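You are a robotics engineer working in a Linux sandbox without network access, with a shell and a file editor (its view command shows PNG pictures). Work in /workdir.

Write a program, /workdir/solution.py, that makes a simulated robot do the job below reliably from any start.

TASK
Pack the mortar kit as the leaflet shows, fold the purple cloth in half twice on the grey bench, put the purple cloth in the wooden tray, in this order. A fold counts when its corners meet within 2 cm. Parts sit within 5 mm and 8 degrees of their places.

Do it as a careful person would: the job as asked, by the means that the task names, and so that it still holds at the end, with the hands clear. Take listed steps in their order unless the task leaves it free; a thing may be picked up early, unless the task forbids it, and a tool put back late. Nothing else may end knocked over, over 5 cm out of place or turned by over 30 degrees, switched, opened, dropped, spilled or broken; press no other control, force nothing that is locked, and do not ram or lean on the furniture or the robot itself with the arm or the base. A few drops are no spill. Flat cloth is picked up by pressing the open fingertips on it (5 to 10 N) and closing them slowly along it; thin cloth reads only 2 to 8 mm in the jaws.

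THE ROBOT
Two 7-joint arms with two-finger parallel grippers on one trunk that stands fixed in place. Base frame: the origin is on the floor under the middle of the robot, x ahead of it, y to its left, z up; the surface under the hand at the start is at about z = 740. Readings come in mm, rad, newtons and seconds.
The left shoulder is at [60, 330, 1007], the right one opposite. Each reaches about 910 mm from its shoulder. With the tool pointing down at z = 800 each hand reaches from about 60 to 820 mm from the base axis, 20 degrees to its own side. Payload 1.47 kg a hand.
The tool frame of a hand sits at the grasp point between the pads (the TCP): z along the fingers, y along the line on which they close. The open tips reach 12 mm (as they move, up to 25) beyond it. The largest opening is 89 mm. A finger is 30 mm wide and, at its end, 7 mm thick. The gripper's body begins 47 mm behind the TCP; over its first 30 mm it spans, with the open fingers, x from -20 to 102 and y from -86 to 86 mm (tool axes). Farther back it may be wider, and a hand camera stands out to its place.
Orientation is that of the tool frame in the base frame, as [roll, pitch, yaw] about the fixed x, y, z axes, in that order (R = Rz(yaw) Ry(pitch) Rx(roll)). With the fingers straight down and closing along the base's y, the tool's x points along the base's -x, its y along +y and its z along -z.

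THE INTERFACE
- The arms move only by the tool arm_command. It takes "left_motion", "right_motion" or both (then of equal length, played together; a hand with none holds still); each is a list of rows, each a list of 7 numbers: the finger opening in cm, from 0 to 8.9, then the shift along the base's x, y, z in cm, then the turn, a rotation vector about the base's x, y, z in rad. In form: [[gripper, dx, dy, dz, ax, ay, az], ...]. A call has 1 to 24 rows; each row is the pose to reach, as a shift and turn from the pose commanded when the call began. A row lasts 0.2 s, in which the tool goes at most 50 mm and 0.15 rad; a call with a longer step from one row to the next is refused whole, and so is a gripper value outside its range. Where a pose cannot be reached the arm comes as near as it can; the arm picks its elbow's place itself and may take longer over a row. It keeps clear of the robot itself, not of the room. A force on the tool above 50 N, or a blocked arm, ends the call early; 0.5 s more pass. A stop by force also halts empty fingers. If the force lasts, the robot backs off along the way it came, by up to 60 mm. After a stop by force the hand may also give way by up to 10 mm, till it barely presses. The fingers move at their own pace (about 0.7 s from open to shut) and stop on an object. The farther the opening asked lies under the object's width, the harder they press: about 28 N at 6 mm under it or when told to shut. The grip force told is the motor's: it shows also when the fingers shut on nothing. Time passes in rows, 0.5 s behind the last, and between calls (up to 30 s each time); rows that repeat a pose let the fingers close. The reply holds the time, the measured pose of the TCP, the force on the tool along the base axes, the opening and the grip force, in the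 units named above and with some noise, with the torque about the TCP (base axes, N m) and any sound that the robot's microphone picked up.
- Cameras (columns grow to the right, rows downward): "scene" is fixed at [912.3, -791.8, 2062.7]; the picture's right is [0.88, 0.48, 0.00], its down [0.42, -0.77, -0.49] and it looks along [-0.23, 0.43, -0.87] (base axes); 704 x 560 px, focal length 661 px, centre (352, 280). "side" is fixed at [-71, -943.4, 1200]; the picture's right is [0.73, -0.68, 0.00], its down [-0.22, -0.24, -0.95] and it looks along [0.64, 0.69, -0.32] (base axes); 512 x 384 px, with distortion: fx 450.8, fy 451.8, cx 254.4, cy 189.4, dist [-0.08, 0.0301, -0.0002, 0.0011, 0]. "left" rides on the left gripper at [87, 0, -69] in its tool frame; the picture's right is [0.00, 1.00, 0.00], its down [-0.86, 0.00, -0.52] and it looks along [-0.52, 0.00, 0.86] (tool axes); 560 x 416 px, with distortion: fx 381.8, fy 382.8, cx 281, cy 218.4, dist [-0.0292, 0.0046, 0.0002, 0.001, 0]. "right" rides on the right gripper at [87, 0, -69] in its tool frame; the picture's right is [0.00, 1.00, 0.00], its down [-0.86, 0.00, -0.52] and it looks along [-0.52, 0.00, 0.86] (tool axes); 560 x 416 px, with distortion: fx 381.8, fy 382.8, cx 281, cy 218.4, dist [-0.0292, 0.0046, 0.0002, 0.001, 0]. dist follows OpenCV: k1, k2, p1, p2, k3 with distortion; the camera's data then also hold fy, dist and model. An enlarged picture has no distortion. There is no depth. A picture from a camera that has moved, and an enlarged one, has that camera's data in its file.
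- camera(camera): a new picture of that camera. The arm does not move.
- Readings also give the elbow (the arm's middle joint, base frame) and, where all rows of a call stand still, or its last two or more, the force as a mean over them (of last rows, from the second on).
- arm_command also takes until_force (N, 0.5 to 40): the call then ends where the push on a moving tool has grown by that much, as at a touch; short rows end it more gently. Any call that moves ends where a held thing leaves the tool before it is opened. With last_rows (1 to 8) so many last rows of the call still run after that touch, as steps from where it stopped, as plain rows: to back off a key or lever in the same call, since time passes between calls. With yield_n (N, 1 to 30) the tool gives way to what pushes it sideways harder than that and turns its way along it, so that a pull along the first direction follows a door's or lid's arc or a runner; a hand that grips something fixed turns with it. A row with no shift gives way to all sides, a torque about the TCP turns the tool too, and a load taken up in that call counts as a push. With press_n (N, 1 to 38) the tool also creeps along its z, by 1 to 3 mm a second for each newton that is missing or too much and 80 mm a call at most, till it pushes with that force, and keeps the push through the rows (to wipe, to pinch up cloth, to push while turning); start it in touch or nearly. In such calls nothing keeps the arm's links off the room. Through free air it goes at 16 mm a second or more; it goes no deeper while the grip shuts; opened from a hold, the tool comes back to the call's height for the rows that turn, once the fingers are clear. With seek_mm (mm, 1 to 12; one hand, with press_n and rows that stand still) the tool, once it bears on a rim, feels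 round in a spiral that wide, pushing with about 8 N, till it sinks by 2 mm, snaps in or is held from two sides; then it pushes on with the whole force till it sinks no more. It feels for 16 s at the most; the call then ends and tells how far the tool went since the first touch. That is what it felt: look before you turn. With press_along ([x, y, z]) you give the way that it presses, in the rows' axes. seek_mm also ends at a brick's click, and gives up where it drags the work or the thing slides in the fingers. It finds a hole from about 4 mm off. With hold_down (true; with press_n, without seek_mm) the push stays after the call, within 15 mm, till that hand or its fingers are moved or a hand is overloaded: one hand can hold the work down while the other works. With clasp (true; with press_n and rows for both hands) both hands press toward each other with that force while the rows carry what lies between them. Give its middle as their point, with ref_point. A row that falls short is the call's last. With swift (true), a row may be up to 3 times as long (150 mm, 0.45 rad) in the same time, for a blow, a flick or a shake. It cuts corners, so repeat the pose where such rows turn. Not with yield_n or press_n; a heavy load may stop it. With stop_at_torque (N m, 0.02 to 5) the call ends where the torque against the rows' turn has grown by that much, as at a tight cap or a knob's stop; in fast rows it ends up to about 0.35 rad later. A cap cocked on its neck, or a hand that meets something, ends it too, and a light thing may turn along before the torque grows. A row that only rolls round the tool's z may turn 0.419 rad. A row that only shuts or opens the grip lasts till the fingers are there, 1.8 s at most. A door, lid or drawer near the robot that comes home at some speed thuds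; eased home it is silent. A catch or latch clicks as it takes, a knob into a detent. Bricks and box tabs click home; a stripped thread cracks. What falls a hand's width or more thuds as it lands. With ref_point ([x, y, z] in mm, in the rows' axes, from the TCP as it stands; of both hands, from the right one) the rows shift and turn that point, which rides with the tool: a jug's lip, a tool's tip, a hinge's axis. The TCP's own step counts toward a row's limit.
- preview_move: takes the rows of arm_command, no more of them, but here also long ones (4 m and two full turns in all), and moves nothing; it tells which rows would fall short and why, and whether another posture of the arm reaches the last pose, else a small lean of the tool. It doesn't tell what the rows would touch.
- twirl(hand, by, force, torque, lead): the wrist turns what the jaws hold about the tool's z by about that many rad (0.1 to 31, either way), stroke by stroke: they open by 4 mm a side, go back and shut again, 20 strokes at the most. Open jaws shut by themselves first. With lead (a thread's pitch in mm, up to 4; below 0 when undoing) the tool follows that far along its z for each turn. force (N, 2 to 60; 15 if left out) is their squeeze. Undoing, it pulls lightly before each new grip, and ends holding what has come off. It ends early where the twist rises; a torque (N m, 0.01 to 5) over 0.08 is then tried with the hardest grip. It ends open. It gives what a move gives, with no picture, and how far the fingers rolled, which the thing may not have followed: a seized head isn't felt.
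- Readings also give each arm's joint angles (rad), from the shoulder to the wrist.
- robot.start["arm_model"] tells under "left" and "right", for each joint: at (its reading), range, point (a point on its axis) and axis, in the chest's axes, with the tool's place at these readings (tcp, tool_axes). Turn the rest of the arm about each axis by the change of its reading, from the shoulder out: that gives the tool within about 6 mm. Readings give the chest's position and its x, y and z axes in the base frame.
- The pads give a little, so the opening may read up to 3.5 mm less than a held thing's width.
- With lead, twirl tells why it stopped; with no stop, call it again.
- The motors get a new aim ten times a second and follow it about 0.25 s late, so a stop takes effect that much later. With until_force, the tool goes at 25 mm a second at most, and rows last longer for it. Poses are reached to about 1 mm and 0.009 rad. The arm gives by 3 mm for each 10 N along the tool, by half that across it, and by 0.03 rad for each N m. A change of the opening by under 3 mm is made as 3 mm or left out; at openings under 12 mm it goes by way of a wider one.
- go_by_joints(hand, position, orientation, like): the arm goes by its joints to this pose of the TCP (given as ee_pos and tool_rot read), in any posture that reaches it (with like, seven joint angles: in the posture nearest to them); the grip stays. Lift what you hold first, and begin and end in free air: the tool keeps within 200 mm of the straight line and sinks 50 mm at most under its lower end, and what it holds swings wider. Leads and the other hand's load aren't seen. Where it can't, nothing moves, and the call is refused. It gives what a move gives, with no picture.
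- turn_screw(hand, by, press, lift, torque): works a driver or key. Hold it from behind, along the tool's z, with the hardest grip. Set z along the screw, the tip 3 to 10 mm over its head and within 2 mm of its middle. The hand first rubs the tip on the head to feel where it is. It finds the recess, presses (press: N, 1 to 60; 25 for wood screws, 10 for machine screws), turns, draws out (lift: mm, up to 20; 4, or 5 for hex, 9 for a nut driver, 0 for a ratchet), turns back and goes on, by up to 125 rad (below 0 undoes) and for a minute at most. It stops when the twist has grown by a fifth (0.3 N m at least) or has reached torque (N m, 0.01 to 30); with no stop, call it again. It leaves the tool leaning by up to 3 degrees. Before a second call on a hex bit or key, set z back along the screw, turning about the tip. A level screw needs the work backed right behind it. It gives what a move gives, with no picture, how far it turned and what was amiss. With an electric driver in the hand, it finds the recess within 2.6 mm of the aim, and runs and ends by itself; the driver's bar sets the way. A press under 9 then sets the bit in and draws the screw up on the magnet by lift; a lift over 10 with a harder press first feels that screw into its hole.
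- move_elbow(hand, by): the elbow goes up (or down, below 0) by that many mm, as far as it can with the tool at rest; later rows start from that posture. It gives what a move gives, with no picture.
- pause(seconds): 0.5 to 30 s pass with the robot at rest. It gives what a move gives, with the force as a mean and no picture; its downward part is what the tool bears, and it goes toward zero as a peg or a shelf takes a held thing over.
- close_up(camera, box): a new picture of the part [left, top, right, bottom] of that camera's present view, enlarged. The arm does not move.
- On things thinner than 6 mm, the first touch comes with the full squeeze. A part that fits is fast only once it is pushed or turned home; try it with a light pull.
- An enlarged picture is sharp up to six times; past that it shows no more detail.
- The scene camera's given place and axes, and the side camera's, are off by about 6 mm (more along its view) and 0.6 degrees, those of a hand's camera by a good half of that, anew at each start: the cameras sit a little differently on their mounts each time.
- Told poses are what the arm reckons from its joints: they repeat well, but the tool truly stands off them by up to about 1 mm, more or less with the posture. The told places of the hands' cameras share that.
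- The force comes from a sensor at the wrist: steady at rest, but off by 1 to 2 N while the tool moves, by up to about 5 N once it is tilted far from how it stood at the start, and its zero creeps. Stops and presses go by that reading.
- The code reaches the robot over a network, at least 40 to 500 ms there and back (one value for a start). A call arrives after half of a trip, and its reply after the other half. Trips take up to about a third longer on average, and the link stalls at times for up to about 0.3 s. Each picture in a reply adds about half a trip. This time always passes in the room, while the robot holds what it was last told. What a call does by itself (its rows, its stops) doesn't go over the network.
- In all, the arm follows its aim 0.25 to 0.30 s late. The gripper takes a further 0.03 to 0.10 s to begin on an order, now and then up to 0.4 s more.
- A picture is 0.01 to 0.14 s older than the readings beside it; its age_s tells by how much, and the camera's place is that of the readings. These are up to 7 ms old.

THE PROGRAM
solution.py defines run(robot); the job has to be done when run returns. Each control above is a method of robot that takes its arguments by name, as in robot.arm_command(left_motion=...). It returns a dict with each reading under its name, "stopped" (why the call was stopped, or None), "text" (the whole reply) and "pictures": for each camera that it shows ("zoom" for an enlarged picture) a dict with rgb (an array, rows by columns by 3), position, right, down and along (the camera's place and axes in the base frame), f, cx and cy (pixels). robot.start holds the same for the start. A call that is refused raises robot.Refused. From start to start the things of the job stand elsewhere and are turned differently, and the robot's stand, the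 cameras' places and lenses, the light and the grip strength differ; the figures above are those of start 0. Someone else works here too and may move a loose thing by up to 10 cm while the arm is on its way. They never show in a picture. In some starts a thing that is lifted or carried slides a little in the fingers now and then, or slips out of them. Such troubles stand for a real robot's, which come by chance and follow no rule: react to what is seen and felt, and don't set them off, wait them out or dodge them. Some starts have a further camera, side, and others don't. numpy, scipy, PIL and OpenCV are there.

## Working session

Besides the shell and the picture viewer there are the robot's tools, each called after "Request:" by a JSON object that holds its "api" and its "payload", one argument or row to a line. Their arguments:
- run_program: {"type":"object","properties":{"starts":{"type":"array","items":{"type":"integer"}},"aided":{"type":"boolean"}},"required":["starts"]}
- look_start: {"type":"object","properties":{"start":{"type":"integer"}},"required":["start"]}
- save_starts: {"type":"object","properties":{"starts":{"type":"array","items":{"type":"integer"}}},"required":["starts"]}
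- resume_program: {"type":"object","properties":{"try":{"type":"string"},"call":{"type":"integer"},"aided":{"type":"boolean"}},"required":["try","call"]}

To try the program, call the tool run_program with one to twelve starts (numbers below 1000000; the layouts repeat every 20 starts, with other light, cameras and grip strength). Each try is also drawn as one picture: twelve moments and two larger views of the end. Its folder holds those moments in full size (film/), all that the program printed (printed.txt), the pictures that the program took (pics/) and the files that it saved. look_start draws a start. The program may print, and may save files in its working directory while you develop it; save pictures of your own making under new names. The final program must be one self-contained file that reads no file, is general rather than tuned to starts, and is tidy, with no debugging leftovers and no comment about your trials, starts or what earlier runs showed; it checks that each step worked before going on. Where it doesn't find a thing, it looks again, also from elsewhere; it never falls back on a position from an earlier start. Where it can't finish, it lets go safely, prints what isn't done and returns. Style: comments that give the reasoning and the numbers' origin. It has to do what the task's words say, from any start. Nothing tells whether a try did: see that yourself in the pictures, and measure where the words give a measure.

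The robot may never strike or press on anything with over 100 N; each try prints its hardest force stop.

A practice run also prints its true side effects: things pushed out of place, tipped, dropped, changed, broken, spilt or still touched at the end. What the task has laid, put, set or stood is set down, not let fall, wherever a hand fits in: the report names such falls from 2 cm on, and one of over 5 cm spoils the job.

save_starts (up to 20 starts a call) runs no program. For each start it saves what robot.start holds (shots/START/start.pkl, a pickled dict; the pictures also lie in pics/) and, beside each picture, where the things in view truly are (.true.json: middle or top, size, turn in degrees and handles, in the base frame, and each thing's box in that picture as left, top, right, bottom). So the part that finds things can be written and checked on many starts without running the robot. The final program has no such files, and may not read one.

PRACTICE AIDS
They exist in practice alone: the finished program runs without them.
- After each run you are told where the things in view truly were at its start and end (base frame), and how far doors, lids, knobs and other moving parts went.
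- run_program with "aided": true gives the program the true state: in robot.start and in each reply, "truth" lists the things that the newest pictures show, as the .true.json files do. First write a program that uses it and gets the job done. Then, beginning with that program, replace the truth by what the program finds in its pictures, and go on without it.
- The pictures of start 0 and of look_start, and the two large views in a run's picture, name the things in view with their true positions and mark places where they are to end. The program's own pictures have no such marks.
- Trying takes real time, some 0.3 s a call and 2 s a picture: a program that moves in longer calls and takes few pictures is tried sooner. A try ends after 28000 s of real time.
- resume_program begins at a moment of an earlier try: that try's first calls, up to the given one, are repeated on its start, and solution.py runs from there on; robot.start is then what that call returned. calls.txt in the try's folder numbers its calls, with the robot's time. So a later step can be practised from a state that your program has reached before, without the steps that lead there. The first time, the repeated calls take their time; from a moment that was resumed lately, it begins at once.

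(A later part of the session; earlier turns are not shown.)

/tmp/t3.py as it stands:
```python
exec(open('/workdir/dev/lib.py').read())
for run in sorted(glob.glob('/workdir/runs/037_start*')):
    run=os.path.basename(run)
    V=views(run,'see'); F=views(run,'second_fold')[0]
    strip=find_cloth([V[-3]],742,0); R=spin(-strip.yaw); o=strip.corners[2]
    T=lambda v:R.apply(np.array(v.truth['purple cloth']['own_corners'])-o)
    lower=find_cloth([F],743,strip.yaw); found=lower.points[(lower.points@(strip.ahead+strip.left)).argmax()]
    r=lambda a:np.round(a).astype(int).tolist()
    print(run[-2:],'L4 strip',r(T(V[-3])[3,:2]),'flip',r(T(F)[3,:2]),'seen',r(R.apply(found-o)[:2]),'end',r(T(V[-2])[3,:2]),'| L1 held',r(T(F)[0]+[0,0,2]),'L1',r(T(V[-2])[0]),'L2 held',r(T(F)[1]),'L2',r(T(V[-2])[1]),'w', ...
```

Request:
{"api": "run_program", "payload": {
  "starts": [201,202,203,204,207,209,212,214],
  "aided": true
}}

```text
start 201: the program ran to its end; ended at 297 s after 118 calls; force stops 0; side effects: none; picture: runs/089_start201/film.png
truly, at the start (base frame, mm): brass mortar middle [526.0, 527.0, 762.0], turned -14.0 degrees; cup sieve middle [450.0, 276.0, 754.0], turned 8.0 degrees; knobbed cover middle [378.0, 105.0, 754.0], turned 73.0 degrees; brass pestle middle [371.0, 435.0, 751.0], turned -60.0 degrees; small brush middle [315.0, 214.0, 747.0], turned 116.0 degrees; powder scoop middle [346.0, -63.0, 748.0], turned -166.0 degrees; purple cloth middle [565.0, -69.0, 741.0], its own corners [[406.0, -246.0, 741.0], [689.0, -263.0, 741.0], [717.0, 99.0, 741.0], [434.0, 117.0, 741.0]], 100% lying open; grey bench top [620.0, -50.0, 740.0], turned -90.0 degrees; wipe tray top [612.0, -450.0, 745.0], turned -116.0 degrees; kit board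 middle [587.0, 278.0, 754.0], turned -90.0 degrees
truly, at the end (base frame, mm): brass mortar middle [636.0, 344.0, 774.0], turned -14.0 degrees; cup sieve middle [404.0, 315.0, 754.0], turned -177.0 degrees; knobbed cover middle [378.0, 105.0, 754.0], turned 73.0 degrees; brass pestle middle [371.0, 435.0, 751.0], turned -60.0 degrees; small brush middle [315.0, 214.0, 747.0], turned 116.0 degrees; powder scoop middle [346.0, -63.0, 748.0], turned -166.0 degrees; purple cloth middle [565.0, -69.0, 741.0], its own corners [[406.0, -246.0, 741.0], [689.0, -263.0, 741.0], [717.0, 99.0, 741.0], [434.0, 117.0, 741.0]], 100% lying open; grey bench top [620.0, -50.0, 740.0], turned -90.0 degrees; wipe tray top [612.0, -450.0, 745.0], turned -116.0 degrees; kit board middle [587.0, 278.0, 754.0], turned -90.0 degrees; wooden tray middle [612.0, -450.0, 755.0], turned -116.0 degrees; kit leaflet middle [843.0, 308.0, 873.0], turned -93.0 degrees

start 202: the program ran to its end; ended at 509 s after 163 calls; force stops 0; side effects: none; picture: runs/089_start202/film.png
truly, at the start (base frame, mm): brass mortar middle [296.0, 172.0, 762.0], turned 19.0 degrees; cup sieve middle [429.0, 230.0, 754.0], turned 85.0 degrees; knobbed cover middle [347.0, -221.0, 754.0], turned 115.0 degrees; brass pestle middle [515.0, 376.0, 751.0], turned -141.0 degrees; small brush middle [414.0, 101.0, 747.0], turned 119.0 degrees; powder scoop middle [347.0, -5.0, 748.0], turned -15.0 degrees; purple cloth middle [588.0, -151.0, 741.0], its own corners [[432.0, -329.0, 741.0], [714.0, -343.0, 741.0], [738.0, 19.0, 741.0], [455.0, 33.0, 741.0]], 100% lying open; grey bench top [620.0, -150.0, 740.0], turned -90.0 degrees; wipe tray top [534.0, -526.0, 745.0], turned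 -110.0 degrees; kit board middle [587.0, 178.0, 754.0], turned -90.0 degrees; wooden tray middle [534.0, -526.0, 755.0], turned -110.0 degrees; kit leaflet middle [827.0, 256.0, 873.0], turned -101.0 degrees
truly, at the end (base frame, mm): brass mortar middle [638.0, 243.0, 774.0], turned 19.0 degrees; cup sieve middle [638.0, 244.0, 797.0], turned -144.0 degrees; knobbed cover middle [637.0, 245.0, 818.0], turned 18.0 degrees; brass pestle middle [515.0, 376.0, 751.0], turned -141.0 degrees; small brush middle [417.0, 101.0, 747.0], turned 119.0 degrees; powder scoop middle [347.0, -5.0, 748.0], turned -15.0 degrees; purple cloth middle [588.0, -151.0, 741.0], its own corners [[432.0, -329.0, 741.0], [714.0, -343.0, 741.0], [738.0, 19.0, 741.0], [455.0, 33.0, 741.0]], 100% lying open; grey bench top [620.0, -150.0, 740.0], turned -90.0 degrees; wipe tray top [534.0, -526.0, 745.0], turned -110.0 degrees; kit board middle [587.0, 177.0, 754.0], turned -90.0 degrees; kit leaflet middle [827.0, 256.0, 873.0], turned -101.0 degrees; wooden tray middle [534.0, -526.0, 755.0], turned -110.0 degrees

start 203: the program ran to its end; ended at 282 s after 118 calls; force stops 0; side effects: none; picture: runs/089_start203/film.png
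truly, at the start (base frame, mm): brass mortar middle [375.0, 322.0, 762.0], turned 92.0 degrees; cup sieve middle [344.0, 179.0, 754.0], turned 82.0 degrees; knobbed cover middle [440.0, 198.0, 754.0], turned 95.0 degrees; brass pestle middle [414.0, 492.0, 751.0], turned 23.0 degrees; small brush middle [299.0, 288.0, 747.0], turned -96.0 degrees; powder scoop middle [352.0, -54.0, 748.0], turned 166.0 degrees; purple cloth middle [565.0, -69.0, 741.0], its own corners [[406.0, -246.0, 741.0], [689.0, -263.0, 741.0], [717.0, 99.0, 741.0], [434.0, 117.0, 741.0]], 100% lying open; grey bench top [620.0, -50.0, 740.0], turned -90.0 degrees; wipe tray top [592.0, -436.0, 745.0], turned -105.0 degrees; kit board middle [587.0, 278.0, 754.0], turned -90.0 degrees; kit leaflet middle [813.0, 338.0, 873.0], turned -90.0 degrees; wooden tray middle [592.0, -436.0, 755.0], turned -105.0 degrees
truly, at the end (base frame, mm): brass mortar middle [638.0, 343.0, 774.0], turned 92.0 degrees; cup sieve middle [460.0, 300.0, 764.0], turned 81.0 degrees; knobbed cover middle [440.0, 198.0, 754.0], turned 95.0 degrees; brass pestle middle [414.0, 492.0, 751.0], turned 23.0 degrees; small brush middle [299.0, 288.0, 747.0], turned -96.0 degrees; powder scoop middle [352.0, -54.0, 748.0], turned 166.0 degrees; purple cloth middle [565.0, -69.0, 741.0], its own corners [[406.0, -246.0, 741.0], [689.0, -263.0, 741.0], [717.0, 99.0, 741.0], [434.0, 117.0, 741.0]], 100% lying open; grey bench top [620.0, -50.0, 740.0], turned -90.0 degrees; wipe tray top [592.0, -436.0, 745.0], turned -105.0 degrees; wooden tray middle [592.0, -436.0, 755.0], turned -105.0 degrees; kit board middle [587.0, 277.0, 754.0], turned -90.0 degrees; kit leaflet middle [813.0, 338.0, 873.0], turned -90.0 degrees

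start 204: the program ran to its end; ended at 436 s after 149 calls; force stops 0; side effects: none; picture: runs/089_start204/film.png
truly, at the start (base frame, mm): brass mortar middle [533.0, 458.0, 762.0], turned 109.0 degrees; cup sieve middle [337.0, 235.0, 754.0], turned -91.0 degrees; knobbed cover middle [378.0, 127.0, 754.0], turned -105.0 degrees; brass pestle middle [368.0, 399.0, 751.0], turned 16.0 degrees; small brush middle [279.0, 122.0, 747.0], turned 77.0 degrees; powder scoop middle [337.0, -7.0, 748.0], turned 92.0 degrees; purple cloth middle [531.0, -132.0, 741.0], its own corners [[360.0, -297.0, 741.0], [640.0, -333.0, 741.0], [694.0, 25.0, 741.0], [413.0, 63.0, 741.0]], 100% lying open; grey bench top [570.0, -100.0, 740.0], turned -90.0 degrees; wipe tray top [475.0, -450.0, 745.0], turned -80.0 degrees; kit board middle [537.0, 228.0, 754.0], turned -90.0 degrees; kit leaflet middle [798.0, 249.0, 873.0], turned -86.0 degrees; wooden tray middle [475.0, -450.0, 755.0], turned -80.0 degrees
truly, at the end (base frame, mm): brass mortar middle [587.0, 294.0, 774.0], turned 112.0 degrees; cup sieve middle [587.0, 294.0, 797.0], turned 35.0 degrees; knobbed cover middle [587.0, 294.0, 818.0], turned -100.0 degrees; brass pestle middle [368.0, 399.0, 751.0], turned 16.0 degrees; small brush middle [279.0, 122.0, 747.0], turned 77.0 degrees; powder scoop middle [337.0, -7.0, 748.0], turned 92.0 degrees; purple cloth middle [531.0, -132.0, 741.0], its own corners [[360.0, -297.0, 741.0], [640.0, -333.0, 741.0], [694.0, 25.0, 741.0], [413.0, 63.0, 741.0]], 100% lying open; grey bench top [570.0, -100.0, 740.0], turned -90.0 degrees; wipe tray top [475.0, -450.0, 745.0], turned -80.0 degrees; kit board middle [537.0, 228.0, 754.0], turned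 -90.0 degrees; kit leaflet middle [798.0, 249.0, 873.0], turned -86.0 degrees; wooden tray middle [475.0, -450.0, 755.0], turned -80.0 degrees

start 207: the program ran to its end; ended at 389 s after 138 calls; force stops 0; side effects: none; picture: runs/089_start207/film.png
truly, at the start (base frame, mm): brass mortar middle [309.0, 228.0, 762.0], turned 92.0 degrees; cup sieve middle [442.0, 260.0, 754.0], turned 84.0 degrees; knobbed cover middle [431.0, 102.0, 754.0], turned -87.0 degrees; brass pestle middle [436.0, 386.0, 751.0], turned 132.0 degrees; small brush middle [330.0, 129.0, 747.0], turned 37.0 degrees; powder scoop middle [330.0, -78.0, 748.0], turned 135.0 degrees; purple cloth middle [565.0, -119.0, 741.0], its own corners [[407.0, -295.0, 741.0], [689.0, -313.0, 741.0], [717.0, 50.0, 741.0], [434.0, 67.0, 741.0]], 100% lying open; grey bench top [620.0, -100.0, 740.0], turned -90.0 degrees; wipe tray top [501.0, -491.0, 745.0], turned -64.0 degrees; kit board middle [587.0, 228.0, 754.0], turned -90.0 degrees; wooden tray middle [501.0, -491.0, 755.0], turned -64.0 degrees
truly, at the end (base frame, mm): brass mortar middle [637.0, 294.0, 774.0], turned 92.0 degrees; cup sieve middle [638.0, 295.0, 797.0], turned 39.0 degrees; knobbed cover middle [637.0, 294.0, 818.0], turned 61.0 degrees; brass pestle middle [436.0, 386.0, 751.0], turned 132.0 degrees; small brush middle [330.0, 129.0, 747.0], turned 37.0 degrees; powder scoop middle [330.0, -78.0, 748.0], turned 135.0 degrees; purple cloth middle [566.0, -119.0, 741.0], its own corners [[407.0, -295.0, 741.0], [689.0, -313.0, 741.0], [717.0, 50.0, 741.0], [434.0, 67.0, 741.0]], 100% lying open; grey bench top [620.0, -100.0, 740.0], turned -90.0 degrees; wipe tray top [501.0, -491.0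, 745.0], turned -64.0 degrees; kit board middle [587.0, 228.0, 754.0], turned -90.0 degrees; kit leaflet middle [836.0, 179.0, 873.0], turned -87.0 degrees; wooden tray middle [501.0, -491.0, 755.0], turned -64.0 degrees

start 209: the program ran to its end; ended at 590 s after 190 calls; force stops 0; side effects: none; picture: runs/089_start209/film.png
truly, at the start (base frame, mm): brass mortar middle [372.0, 303.0, 762.0], turned 136.0 degrees; cup sieve middle [449.0, 218.0, 754.0], turned 92.0 degrees; knobbed cover middle [430.0, 101.0, 754.0], turned 107.0 degrees; brass pestle middle [331.0, 64.0, 751.0], turned -134.0 degrees; small brush middle [325.0, 182.0, 747.0], turned -137.0 degrees; powder scoop middle [343.0, -82.0, 748.0], turned -172.0 degrees; purple cloth middle [566.0, -169.0, 741.0], its own corners [[407.0, -345.0, 741.0], [689.0, -363.0, 741.0], [717.0, 0.0, 741.0], [434.0, 17.0, 741.0]], 100% lying open; grey bench top [620.0, -150.0, 740.0], turned -90.0 degrees; wipe tray top [432.0, -495.0, 745.0], turned -95.0 degrees; kit board middle [587.0, 178.0, 754.0], turned -90.0 degrees
truly, at the end (base frame, mm): brass mortar middle [637.0, 244.0, 774.0], turned 136.0 degrees; cup sieve middle [636.0, 243.0, 797.0], turned -162.0 degrees; knobbed cover middle [636.0, 244.0, 818.0], turned -91.0 degrees; brass pestle middle [327.0, 69.0, 751.0], turned -130.0 degrees; small brush middle [325.0, 182.0, 747.0], turned -137.0 degrees; powder scoop middle [343.0, -82.0, 748.0], turned -172.0 degrees; purple cloth middle [566.0, -169.0, 741.0], its own corners [[407.0, -345.0, 741.0], [689.0, -363.0, 741.0], [717.0, 0.0, 741.0], [434.0, 17.0, 741.0]], 100% lying open; grey bench top [620.0, -150.0, 740.0], turned -90.0 degrees; wipe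 tray top [432.0, -495.0, 745.0], turned -95.0 degrees; kit board middle [587.0, 178.0, 754.0], turned -90.0 degrees; kit leaflet middle [829.0, 237.0, 873.0], turned -88.0 degrees; wooden tray middle [432.0, -495.0, 755.0], turned -95.0 degrees

start 212: the program ran to its end; ended at 397 s after 135 calls; force stops 0; side effects: none; picture: runs/089_start212/film.png
truly, at the start (base frame, mm): brass mortar middle [585.0, 513.0, 762.0], turned 56.0 degrees; cup sieve middle [554.0, 341.0, 754.0], turned 91.0 degrees; knobbed cover middle [540.0, 223.0, 754.0], turned 62.0 degrees; brass pestle middle [431.0, 375.0, 751.0], turned -65.0 degrees; small brush middle [423.0, 216.0, 747.0], turned 9.0 degrees; powder scoop middle [458.0, 86.0, 748.0], turned -91.0 degrees; purple cloth middle [676.0, -19.0, 741.0], its own corners [[524.0, -201.0, 741.0], [807.0, -208.0, 741.0], [822.0, 155.0, 741.0], [539.0, 162.0, 741.0]], 100% lying open; grey bench top [720.0, 0.0, 740.0], turned -90.0 degrees; wipe tray top [681.0, -400.0, 745.0], turned -93.0 degrees; wooden tray middle [681.0, -400.0, 755.0], turned -93.0 degrees
truly, at the end (base frame, mm): brass mortar middle [736.0, 394.0, 774.0], turned 56.0 degrees; cup sieve middle [737.0, 393.0, 797.0], turned -148.0 degrees; knobbed cover middle [737.0, 394.0, 818.0], turned 56.0 degrees; brass pestle middle [431.0, 375.0, 751.0], turned -65.0 degrees; small brush middle [423.0, 216.0, 747.0], turned 9.0 degrees; powder scoop middle [458.0, 86.0, 748.0], turned -91.0 degrees; purple cloth middle [676.0, -19.0, 741.0], its own corners [[524.0, -201.0, 741.0], [807.0, -208.0, 741.0], [822.0, 155.0, 741.0], [539.0, 162.0, 741.0]], 100% lying open; grey bench top [720.0, 0.0, 740.0], turned -90.0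 degrees; wipe tray top [681.0, -400.0, 745.0], turned -93.0 degrees; kit board middle [687.0, 328.0, 754.0], turned -90.0 degrees; kit leaflet middle [928.0, 290.0, 873.0], turned -93.0 degrees; wooden tray middle [681.0, -400.0, 755.0], turned -93.0 degrees

start 214: the program ran to its end; ended at 867 s after 239 calls; force stops 0; side effects: none; picture: runs/089_start214/film.png
truly, at the start (base frame, mm): brass mortar middle [638.0, 470.0, 762.0], turned 99.0 degrees; cup sieve middle [415.0, 199.0, 754.0], turned -25.0 degrees; knobbed cover middle [399.0, 486.0, 754.0], turned -56.0 degrees; brass pestle middle [493.0, 373.0, 751.0], turned 80.0 degrees; small brush middle [528.0, 205.0, 747.0], turned 165.0 degrees; powder scoop middle [429.0, -17.0, 748.0], turned 137.0 degrees; purple cloth middle [665.0, -69.0, 741.0], its own corners [[507.0, -245.0, 741.0], [789.0, -263.0, 741.0], [817.0, 100.0, 741.0], [534.0, 117.0, 741.0]], 100% lying open; grey bench top [720.0, -50.0, 740.0], turned -90.0 degrees; wipe tray top [719.0, -460.0, 745.0], turned -103.0 degrees; kit board middle [687.0, 278.0, 754.0], turned -90.0 degrees
truly, at the end (base frame, mm): brass mortar middle [737.0, 345.0, 774.0], turned 99.0 degrees; cup sieve middle [738.0, 345.0, 797.0], turned 126.0 degrees; knobbed cover middle [793.0, 474.0, 754.0], turned -118.0 degrees; brass pestle middle [493.0, 373.0, 751.0], turned 80.0 degrees; small brush middle [528.0, 205.0, 747.0], turned 165.0 degrees; powder scoop middle [429.0, -17.0, 748.0], turned 137.0 degrees; purple cloth middle [665.0, -69.0, 741.0], its own corners [[507.0, -245.0, 741.0], [789.0, -263.0, 741.0], [817.0, 100.0, 741.0], [534.0, 117.0, 741.0]], 100% lying open; grey bench top [720.0, -50.0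, 740.0], turned -90.0 degrees; wipe tray top [719.0, -460.0, 745.0], turned -103.0 degrees; kit board middle [687.0, 278.0, 754.0], turned -90.0 degrees; kit leaflet middle [920.0, 264.0, 873.0], turned -90.0 degrees; wooden tray middle [719.0, -460.0, 755.0], turned -103.0 degrees
```

```bash
cd /workdir; for s in 201 202 203 204 207 209 212 214; do echo "== $s"; grep -E "DROP|LIES|find_fallen|drag_clear|set_upright|RESULT|STOP|FAR" runs/089_start$s/log.txt | cut -c1-150; done; grep -A40 "DROP cover" runs/089_start214/log.txt | tail -22 | cut -c1-200
```

```text
== 201
DROP sieve at [-36.1, -95.5, 55.2]
173 find_fallen sieve False least 0.38 d [102.1, 11.0, 0.0] tilt 0 180 1.0
LIES sieve [-38.0, -183.1, 14.0] tilt 180 foot 0.0 shot 36
RESULT ['mortar ok', 'the sieve cannot be found', 'cover ok', 'pestle ok', 'brush ok', 'scoop ok']
== 202
DROP sieve at [-78.6, -88.4, 55.5]
188 find_fallen sieve True least 0.38 d [1.2, -0.7, 0.7] tilt 65 65 0.41
LIES sieve [-84.8, -107.5, 25.0] tilt 65 foot -10.0 shot 22
257 set_upright sieve 65
272 find_fallen sieve False least 0.71 d [0.6, -0.5, -1.0] tilt 0 0 0.65
LIES sieve [308.0, -27.1, 15.0] tilt 0 foot 1.0 shot 25
DROP cover at [102.8, 1.4, 59.3]
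375 find_fallen cover True least 0.38 d [1.1, -1.3, 0.0] tilt 141 141 0.55
LIES cover [195.2, -5.1, 16.0] tilt 141 foot -20.0 shot 33
STOP 424.9 stopped in row 2 (left hand): the arm was blocked (forearm on something outside); the commanded pose ('left', [562.0, -139.0, 795.0], [562.
431 set_upright cover 141
446 find_fallen cover False least 0.69 d [0.5, -1.1, -0.5] tilt 0 0 0.63
LIES cover [292.3, -54.0, 15.0] tilt 0 foot 1.0 shot 36
RESULT ['mortar ok', 'sieve ok', 'cover ok', 'pestle ok', 'brush ok', 'scoop ok']
== 203
DROP sieve at [-41.6, -88.6, 55.2]
167 find_fallen sieve False least 0.38 d [67.6, 45.1, -10.0] tilt 0 60 1.0
LIES sieve [-22.2, -128.1, 24.0] tilt 60 foot -13.0 shot 36
RESULT ['mortar ok', 'the sieve cannot be found', 'cover ok', 'pestle ok', 'brush ok', 'scoop ok']
== 204
DROP sieve at [-54.7, -91.6, 55.6]
182 find_fallen sieve True least 0.38 d [-1.1, 1.1, 0.1] tilt 62 61 0.39
LIES sieve [-47.1, -106.6, 24.0] tilt 61 foot -8.0 shot 22
252 set_upright sieve 62
267 find_fallen sieve False least 0.7 d [0.0, 1.4, -1.0] tilt 0 0 0.64
LIES sieve [356.6, -19.8, 15.0] tilt 0 foot 1.0 shot 25
DROP cover at [-7.1, -96.8, 59.5]
362 find_fallen cover False least 0.63 d [-0.3, 1.5, 0.5] tilt 0 0 0.57
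LIES cover [4.6, -137.9, 14.0] tilt 0 foot 0.0 shot 33
RESULT ['mortar ok', 'sieve ok', 'cover ok', 'pestle ok', 'brush ok', 'scoop ok']
== 207
DROP sieve at [-55.3, -88.8, 55.1]
155 find_fallen sieve False least 0.64 d [0.8, -0.6, 1.0] tilt 0 0 0.58
LIES sieve [-57.9, -81.6, 42.0] tilt 0 foot 28.0 shot 20
DROP cover at [13.9, -100.4, 59.4]
246 find_fallen cover True least 0.38 d [0.4, -0.9, -0.1] tilt 29 28 0.55
LIES cover [20.2, -117.9, 20.0] tilt 28 foot -9.0 shot 29
312 set_upright cover 29
325 find_fallen cover False least 0.64 d [1.3, -0.3, -0.5] tilt 0 0 0.58
LIES cover [347.2, -29.8, 15.0] tilt 0 foot 1.0 shot 32
RESULT ['mortar ok', 'sieve ok', 'cover ok', 'pestle ok', 'brush ok', 'scoop ok']
== 209
DROP sieve at [-81.3, -87.0, 55.3]
175 find_fallen sieve True least 0.38 d [-0.3, -0.0, 0.2] tilt 18 19 0.58
LIES sieve [-71.6, -113.2, 20.0] tilt 19 foot -5.0 shot 22
242 set_upright sieve 18
255 find_fallen sieve False least 0.69 d [-0.0, -0.4, -1.0] tilt 0 0 0.63
LIES sieve [334.5, -43.6, 15.0] tilt 0 foot 1.0 shot 25
STOP 301.6 stopped in row 5 (left hand): the held thing left the tool; the commanded pose is now the measured o ('left', [563.0, -97.0, 768.0], [637.0
314 find_fallen sieve False least 0.7 d [0.3, 0.1, -1.0] tilt 0 0 0.64
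LIES sieve [314.5, -39.5, 15.0] tilt 0 foot 1.0 shot 29
DROP cover at [-23.3, -89.5, 59.5]
405 find_fallen cover True least 0.38 d [0.5, 0.1, 0.0] tilt 140 141 0.54
LIES cover [-9.3, -145.3, 16.0] tilt 141 foot -16.0 shot 37
STOP 458.7 stopped in row 1 (left hand): the held thing left the tool; the commanded pose is now the measured o ('left', [482.0, -214.0, 765.0], [545.
459 set_upright cover 140
473 find_fallen cover True least 0.38 d [0.1, 0.1, 0.3] tilt 141 140 0.59
LIES cover [400.5, -105.4, 16.0] tilt 140 foot -20.0 shot 40
STOP 509.8 stopped in row 11 (left hand): the arm was blocked; the commanded pose is now the measured one ('left', [543.0, -157.0, 794.0], [545.0, -15
STOP 511.8 fell short ('left', [547.0, -162.0, 794.0], [543.0, -157.0, 781.0, -45.0], [0.5, 1.0, 0.3, 2.0, -0.0, -1.1, -0.3])
518 set_upright cover 141
532 find_fallen cover False least 0.67 d [0.0, 0.2, -0.5] tilt 0 0 0.61
LIES cover [313.3, -64.8, 15.0] tilt 0 foot 1.0 shot 43
RESULT ['mortar ok', 'sieve ok', 'cover ok', 'pestle ok', 'brush ok', 'scoop ok']
== 212
DROP sieve at [-37.9, -100.4, 55.1]
163 find_fallen sieve True least 0.44 d [-0.8, -0.3, 0.8] tilt 19 19 0.58
LIES sieve [-27.8, -113.8, 19.0] tilt 19 foot -6.0 shot 20
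222 set_upright sieve 19
236 find_fallen sieve False least 0.68 d [-1.3, 0.4, -1.0] tilt 0 0 0.62
LIES sieve [341.4, -32.8, 15.0] tilt 0 foot 1.0 shot 23
DROP cover at [-4.6, -92.4, 58.7]
329 find_fallen cover False least 0.63 d [-0.2, -0.1, 0.5] tilt 0 0 0.57
LIES cover [13.0, -137.0, 14.0] tilt 0 foot 0.0 shot 31
RESULT ['mortar ok', 'sieve ok', 'cover ok', 'pestle ok', 'brush ok', 'scoop ok']
== 214
DROP sieve at [-45.3, -90.6, 55.3]
154 find_fallen sieve True least 0.38 d [-0.6, 0.4, -0.8] tilt 18 19 0.59
LIES sieve [-36.9, -113.5, 20.0] tilt 19 foot -6.0 shot 20
210 find_fallen sieve True least 0.44 d [-0.3, 0.3, -0.5] tilt 19 19 0.62
LIES sieve [-36.9, -113.5, 20.0] tilt 19 foot -6.0 shot 23
268 set_upright sieve 19
282 find_fallen sieve False least 0.71 d [-0.2, 0.4, -1.0] tilt 0 0 0.65
LIES sieve [330.0, -56.3, 15.0] tilt 0 foot 1.0 shot 26
DROP cover at [-103.1, 49.6, 102.7]
377 find_fallen cover False least 0.64 d [-0.4, 0.1, 0.5] tilt 0 0 0.58
LIES cover [-196.0, 106.1, 14.0] tilt 0 foot 0.0 shot 34
STOP 416.5 fell short ('left', [766.0, 471.0, 816.0], [793.0, 474.0, 775.0, -90.0], [-0.2, 1.3, 0.3, 0.3, -0.3, 1.5, -1.7])
STOP 417.3 fell short ('left', [763.0, 471.0, 835.0], [727.0, 411.0, 940.0, -109.0], [-0.3, 1.2, 0.3, 0.4, -0.2, 1.5, -1.7])
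STOP 418.8 fell short ('left', [763.0, 470.0, 847.0], [763.0, 471.0, 940.0, -90.0], [-0.2, 1.2, 0.3, 0.4, -0.2, 1.5, -1.7])
436 find_fallen cover False least 0.64 d [-0.3, 0.1, 0.5] tilt 0 0 0.58
LIES cover [-196.0, 106.1, 14.0] tilt 0 foot 0.0 shot 38
STOP 473.5 fell short ('left', [767.0, 472.0, 814.0], [793.0, 474.0, 775.0, -90.0], [-0.2, 1.3, 0.1, 0.4, -0.1, 1.5, -1.7])
STOP 475.1 fell short ('left', [765.0, 471.0, 826.0], [727.0, 412.0, 940.0, -109.0], [-0.2, 1.2, 0.1, 0.5, -0.1, 1.4, -1.8])
STOP 477.4 fell short ('left', [763.0, 471.0, 854.0], [765.0, 471.0, 940.0, -90.0], [-0.2, 1.2, 0.0, 0.4, -0.0, 1.5, -1.8])
494 find_fallen cover False least 0.64 d [-0.2, -0.1, 0.5] tilt 0 0 0.58
LIES cover [-196.0, 106.1, 14.0] tilt 0 foot 0.0 shot 42
STOP 531.1 fell short ('left', [766.0, 472.0, 815.0], [793.0, 474.0, 775.0, -90.0], [-0.2, 1.3, 0.1, 0.3, -0.1, 1.5, -1.7])
STOP 532.1 fell short ('left', [764.0, 472.0, 837.0], [727.0, 412.0, 940.0, -109.0], [-0.2, 1.3, 0.2, 0.4, -0.1, 1.5, -1.7])
STOP 533.4 fell short ('left', [763.0, 471.0, 853.0], [764.0, 472.0, 940.0, -90.0], [-0.2, 1.2, 0.1, 0.4, -0.1, 1.5, -1.7])
549 find_fallen cover False least 0.64 d [-0.2, -0.1, 0.5] tilt 0 0 0.58
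LIES cover [-196.0, 106.1, 14.0] tilt 0 foot 0.0 shot 46
STOP 587.5 fell short ('left', [765.0, 472.0, 817.0], [793.0, 474.0, 775.0, -90.0], [-0.2, 1.3, 0.2, 0.4, -0.2, 1.5, -1.7])
STOP 588.3 fell short ('left', [763.0, 471.0, 828.0], [727.0, 412.0, 940.0, -109.0], [-0.2, 1.2, 0.2, 0.4, -0.2, 1.5, -1.7])
STOP 589.8 fell short ('left', [762.0, 471.0, 840.0], [763.0, 471.0, 940.0, -90.0], [-0.2, 1.2, 0.1, 0.4, -0.1, 1.5, -1.7])
608 find_fallen cover False least 0.63 d [-0.3, -0.1, 0.5] tilt 0 0 0.57
LIES cover [-196.0, 106.1, 14.0] tilt 0 foot 0.0 shot 50
STOP 640.4 fell short ('left', [766.0, 473.0, 816.0], [793.0, 474.0, 775.0, -90.0], [-0.2, 1.3, 0.1, 0.4, -0.1, 1.5, -1.7])
STOP 642.0 fell short ('left', [764.0, 472.0, 834.0], [727.0, 412.0, 940.0, -109.0], [-0.2, 1.3, 0.1, 0.3, -0.1, 1.5, -1.7])
STOP 644.1 fell short ('left', [762.0, 472.0, 851.0], [764.0, 472.0, 940.0, -90.0], [-0.2, 1.2, 0.1, 0.4, -0.1, 1.5, -1.7])
660 find_fallen cover False least 0.64 d [-0.3, 0.1, 0.5] tilt 0 0 0.58
LIES cover [-196.0, 106.1, 14.0] tilt 0 foot 0.0 shot 54
STOP 697.5 fell short ('left', [767.0, 472.0, 815.0], [793.0, 474.0, 775.0, -90.0], [-0.2, 1.3, 0.2, 0.4, -0.1, 1.5, -1.7])
STOP 699.1 fell short ('left', [766.0, 472.0, 826.0], [727.0, 411.0, 940.0, -109.0], [-0.2, 1.2, 0.1, 0.5, -0.1, 1.5, -1.7])
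STOP 700.4 fell short ('left', [763.0, 471.0, 845.0], [766.0, 472.0, 940.0, -90.0], [-0.2, 1.3, 0.1, 0.4, -0.1, 1.5, -1.8])
718 find_fallen cover False least 0.64 d [-0.3, -0.0, 0.5] tilt 0 0 0.58
LIES cover [-196.0, 106.1, 14.0] tilt 0 foot 0.0 shot 58
STOP 756.1 fell short ('left', [765.0, 471.0, 815.0], [791.0, 473.0, 775.0, -90.0], [-0.2, 1.3, 0.1, 0.4, -0.1, 1.5, -1.7])
STOP 757.7 fell short ('left', [763.0, 471.0, 824.0], [727.0, 411.0, 940.0, -109.0], [-0.2, 1.2, 0.1, 0.5, -0.1, 1.4, -1.7])
STOP 759.8 fell short ('left', [762.0, 471.0, 844.0], [763.0, 471.0, 940.0, -90.0], [-0.2, 1.2, 0.1, 0.4, -0.1, 1.5, -1.8])
776 find_fallen cover False least 0.64 d [-0.3, -0.0, 0.5] tilt 0 0 0.58
LIES cover [-196.0, 106.1, 14.0] tilt 0 foot 0.0 shot 62
STOP 812.4 fell short ('left', [765.0, 472.0, 817.0], [793.0, 474.0, 775.0, -90.0], [-0.2, 1.3, 0.2, 0.4, -0.2, 1.5, -1.7])
STOP 813.4 fell short ('left', [764.0, 472.0, 836.0], [727.0, 411.0, 940.0, -109.0], [-0.2, 1.3, 0.2, 0.4, -0.2, 1.5, -1.7])
STOP 814.7 fell short ('left', [763.0, 472.0, 845.0], [764.0, 472.0, 940.0, -90.0], [-0.2, 1.2, 0.2, 0.4, -0.2, 1.5, -1.7])
831 find_fallen cover False least 0.64 d [-0.2, 0.1, 0.5] tilt 0 0 0.58
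LIES cover [-196.0, 106.1, 14.0] tilt 0 foot 0.0 shot 66
STOP 863.8 fell short ('left', [766.0, 471.0, 816.0], [793.0, 474.0, 775.0, -90.0], [-0.2, 1.3, 0.1, 0.3, -0.1, 1.5, -1.7])
STOP 865.4 fell short ('left', [765.0, 472.0, 826.0], [766.0, 471.0, 940.0, -90.0], [-0.2, 1.2, 0.1, 0.5, -0.1, 1.4, -1.7])
RESULT ['mortar ok', 'sieve ok', 'the cover will not go into its place', 'pestle ok', 'brush ok', 'scoop ok']
STOP 867.0 fell short ('left', [763.0, 471.0, 846.0], [765.0, 472.0, 940.0, -90.0], [-0.2, 1.2, 0.1, 0.4, -0.1, 1.5, -1.8])
494 find cover err [-0.2, -0.1, 0.0] 0 z 740.0 tilt 0 score 0.58
494 find_fallen cover False least 0.64 d [-0.2, -0.1, 0.5] tilt 0 0 0.58
LIES cover [-196.0, 106.1, 14.0] tilt 0 foot 0.0 shot 42
530 find cover err [-0.1, -0.0, 0.0] 0 z 740.0 tilt 0 score 0.59
530 seated
STOP 531.1 fell short ('left', [766.0, 472.0, 815.0], [793.0, 474.0, 775.0, -90.0], [-0.2, 1.3, 0.1, 0.3, -0.1, 1.5, -1.7])
531 pick cover False -89.9 34.4
STOP 532.1 fell short ('left', [764.0, 472.0, 837.0], [727.0, 412.0, 940.0, -109.0], [-0.2, 1.3, 0.2, 0.4, -0.1, 1.5, -1.7])
STOP 533.4 fell short ('left', [763.0, 471.0, 853.0], [764.0, 472.0, 940.0, -90.0], [-0.2, 1.2, 0.1, 0.4, -0.1, 1.5, -1.7])
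549 find cover err [-0.2, -0.1, 0.0] 0 z 740.0 tilt 0 score 0.58
549 find_fallen cover False least 0.64 d [-0.2, -0.1, 0.5] tilt 0 0 0.58
LIES cover [-196.0, 106.1, 14.0] tilt 0 foot 0.0 shot 46
586 find cover err [0.0, 0.2, 0.0] 0 z 740.0 tilt 0 score 0.59
586 seated
STOP 587.5 fell short ('left', [765.0, 472.0, 817.0], [793.0, 474.0, 775.0, -90.0], [-0.2, 1.3, 0.2, 0.4, -0.2, 1.5, -1.7])
588 pick cover False -90.07 34.4
STOP 588.3 fell short ('left', [763.0, 471.0, 828.0], [727.0, 412.0, 940.0, -109.0], [-0.2, 1.2, 0.2, 0.4, -0.2, 1.5, -1.7])
STOP 589.8 fell short ('left', [762.0, 471.0, 840.0], [763.0, 471.0, 940.0, -90.0], [-0.2, 1.2, 0.1, 0.4, -0.1, 1.5, -1.7])
608 find cover err [-0.3, -0.1, 0.0] 0 z 740.0 tilt 0 score 0.57
608 find_fallen cover False least 0.63 d [-0.3, -0.1, 0.5] tilt 0 0 0.57
LIES cover [-196.0, 106.1, 14.0] tilt 0 foot 0.0 shot 50
638 find cover err [-0.1, -0.0, 0.0] 0 z 740.0 tilt 0 score 0.59
```

```bash
cd /workdir; time python my/t3.py '089_*' '(201 sieve|202 sieve 65|203 sieve|204 sieve 61)'
```

```text
201 sieve 180: d 0 tilt 176 sc 0.33 rk 0 false 0.26 63s [1. 1. 1.]
202 sieve 65: d 2 tilt 65 sc 0.41 rk 11 false 0.28 63s [0.98 0.79 0.97]
203 sieve 60: d 179 tilt 50 sc 0.34 rk 11 false 0.34 50s [1.   0.96 1.  ]
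204 sieve 61: d 1 tilt 62 sc 0.39 rk 2 false 0.22 53s [0.97 0.82 0.95]
real	1m57.399s
user	3m43.340s
sys	0m4.277s
```

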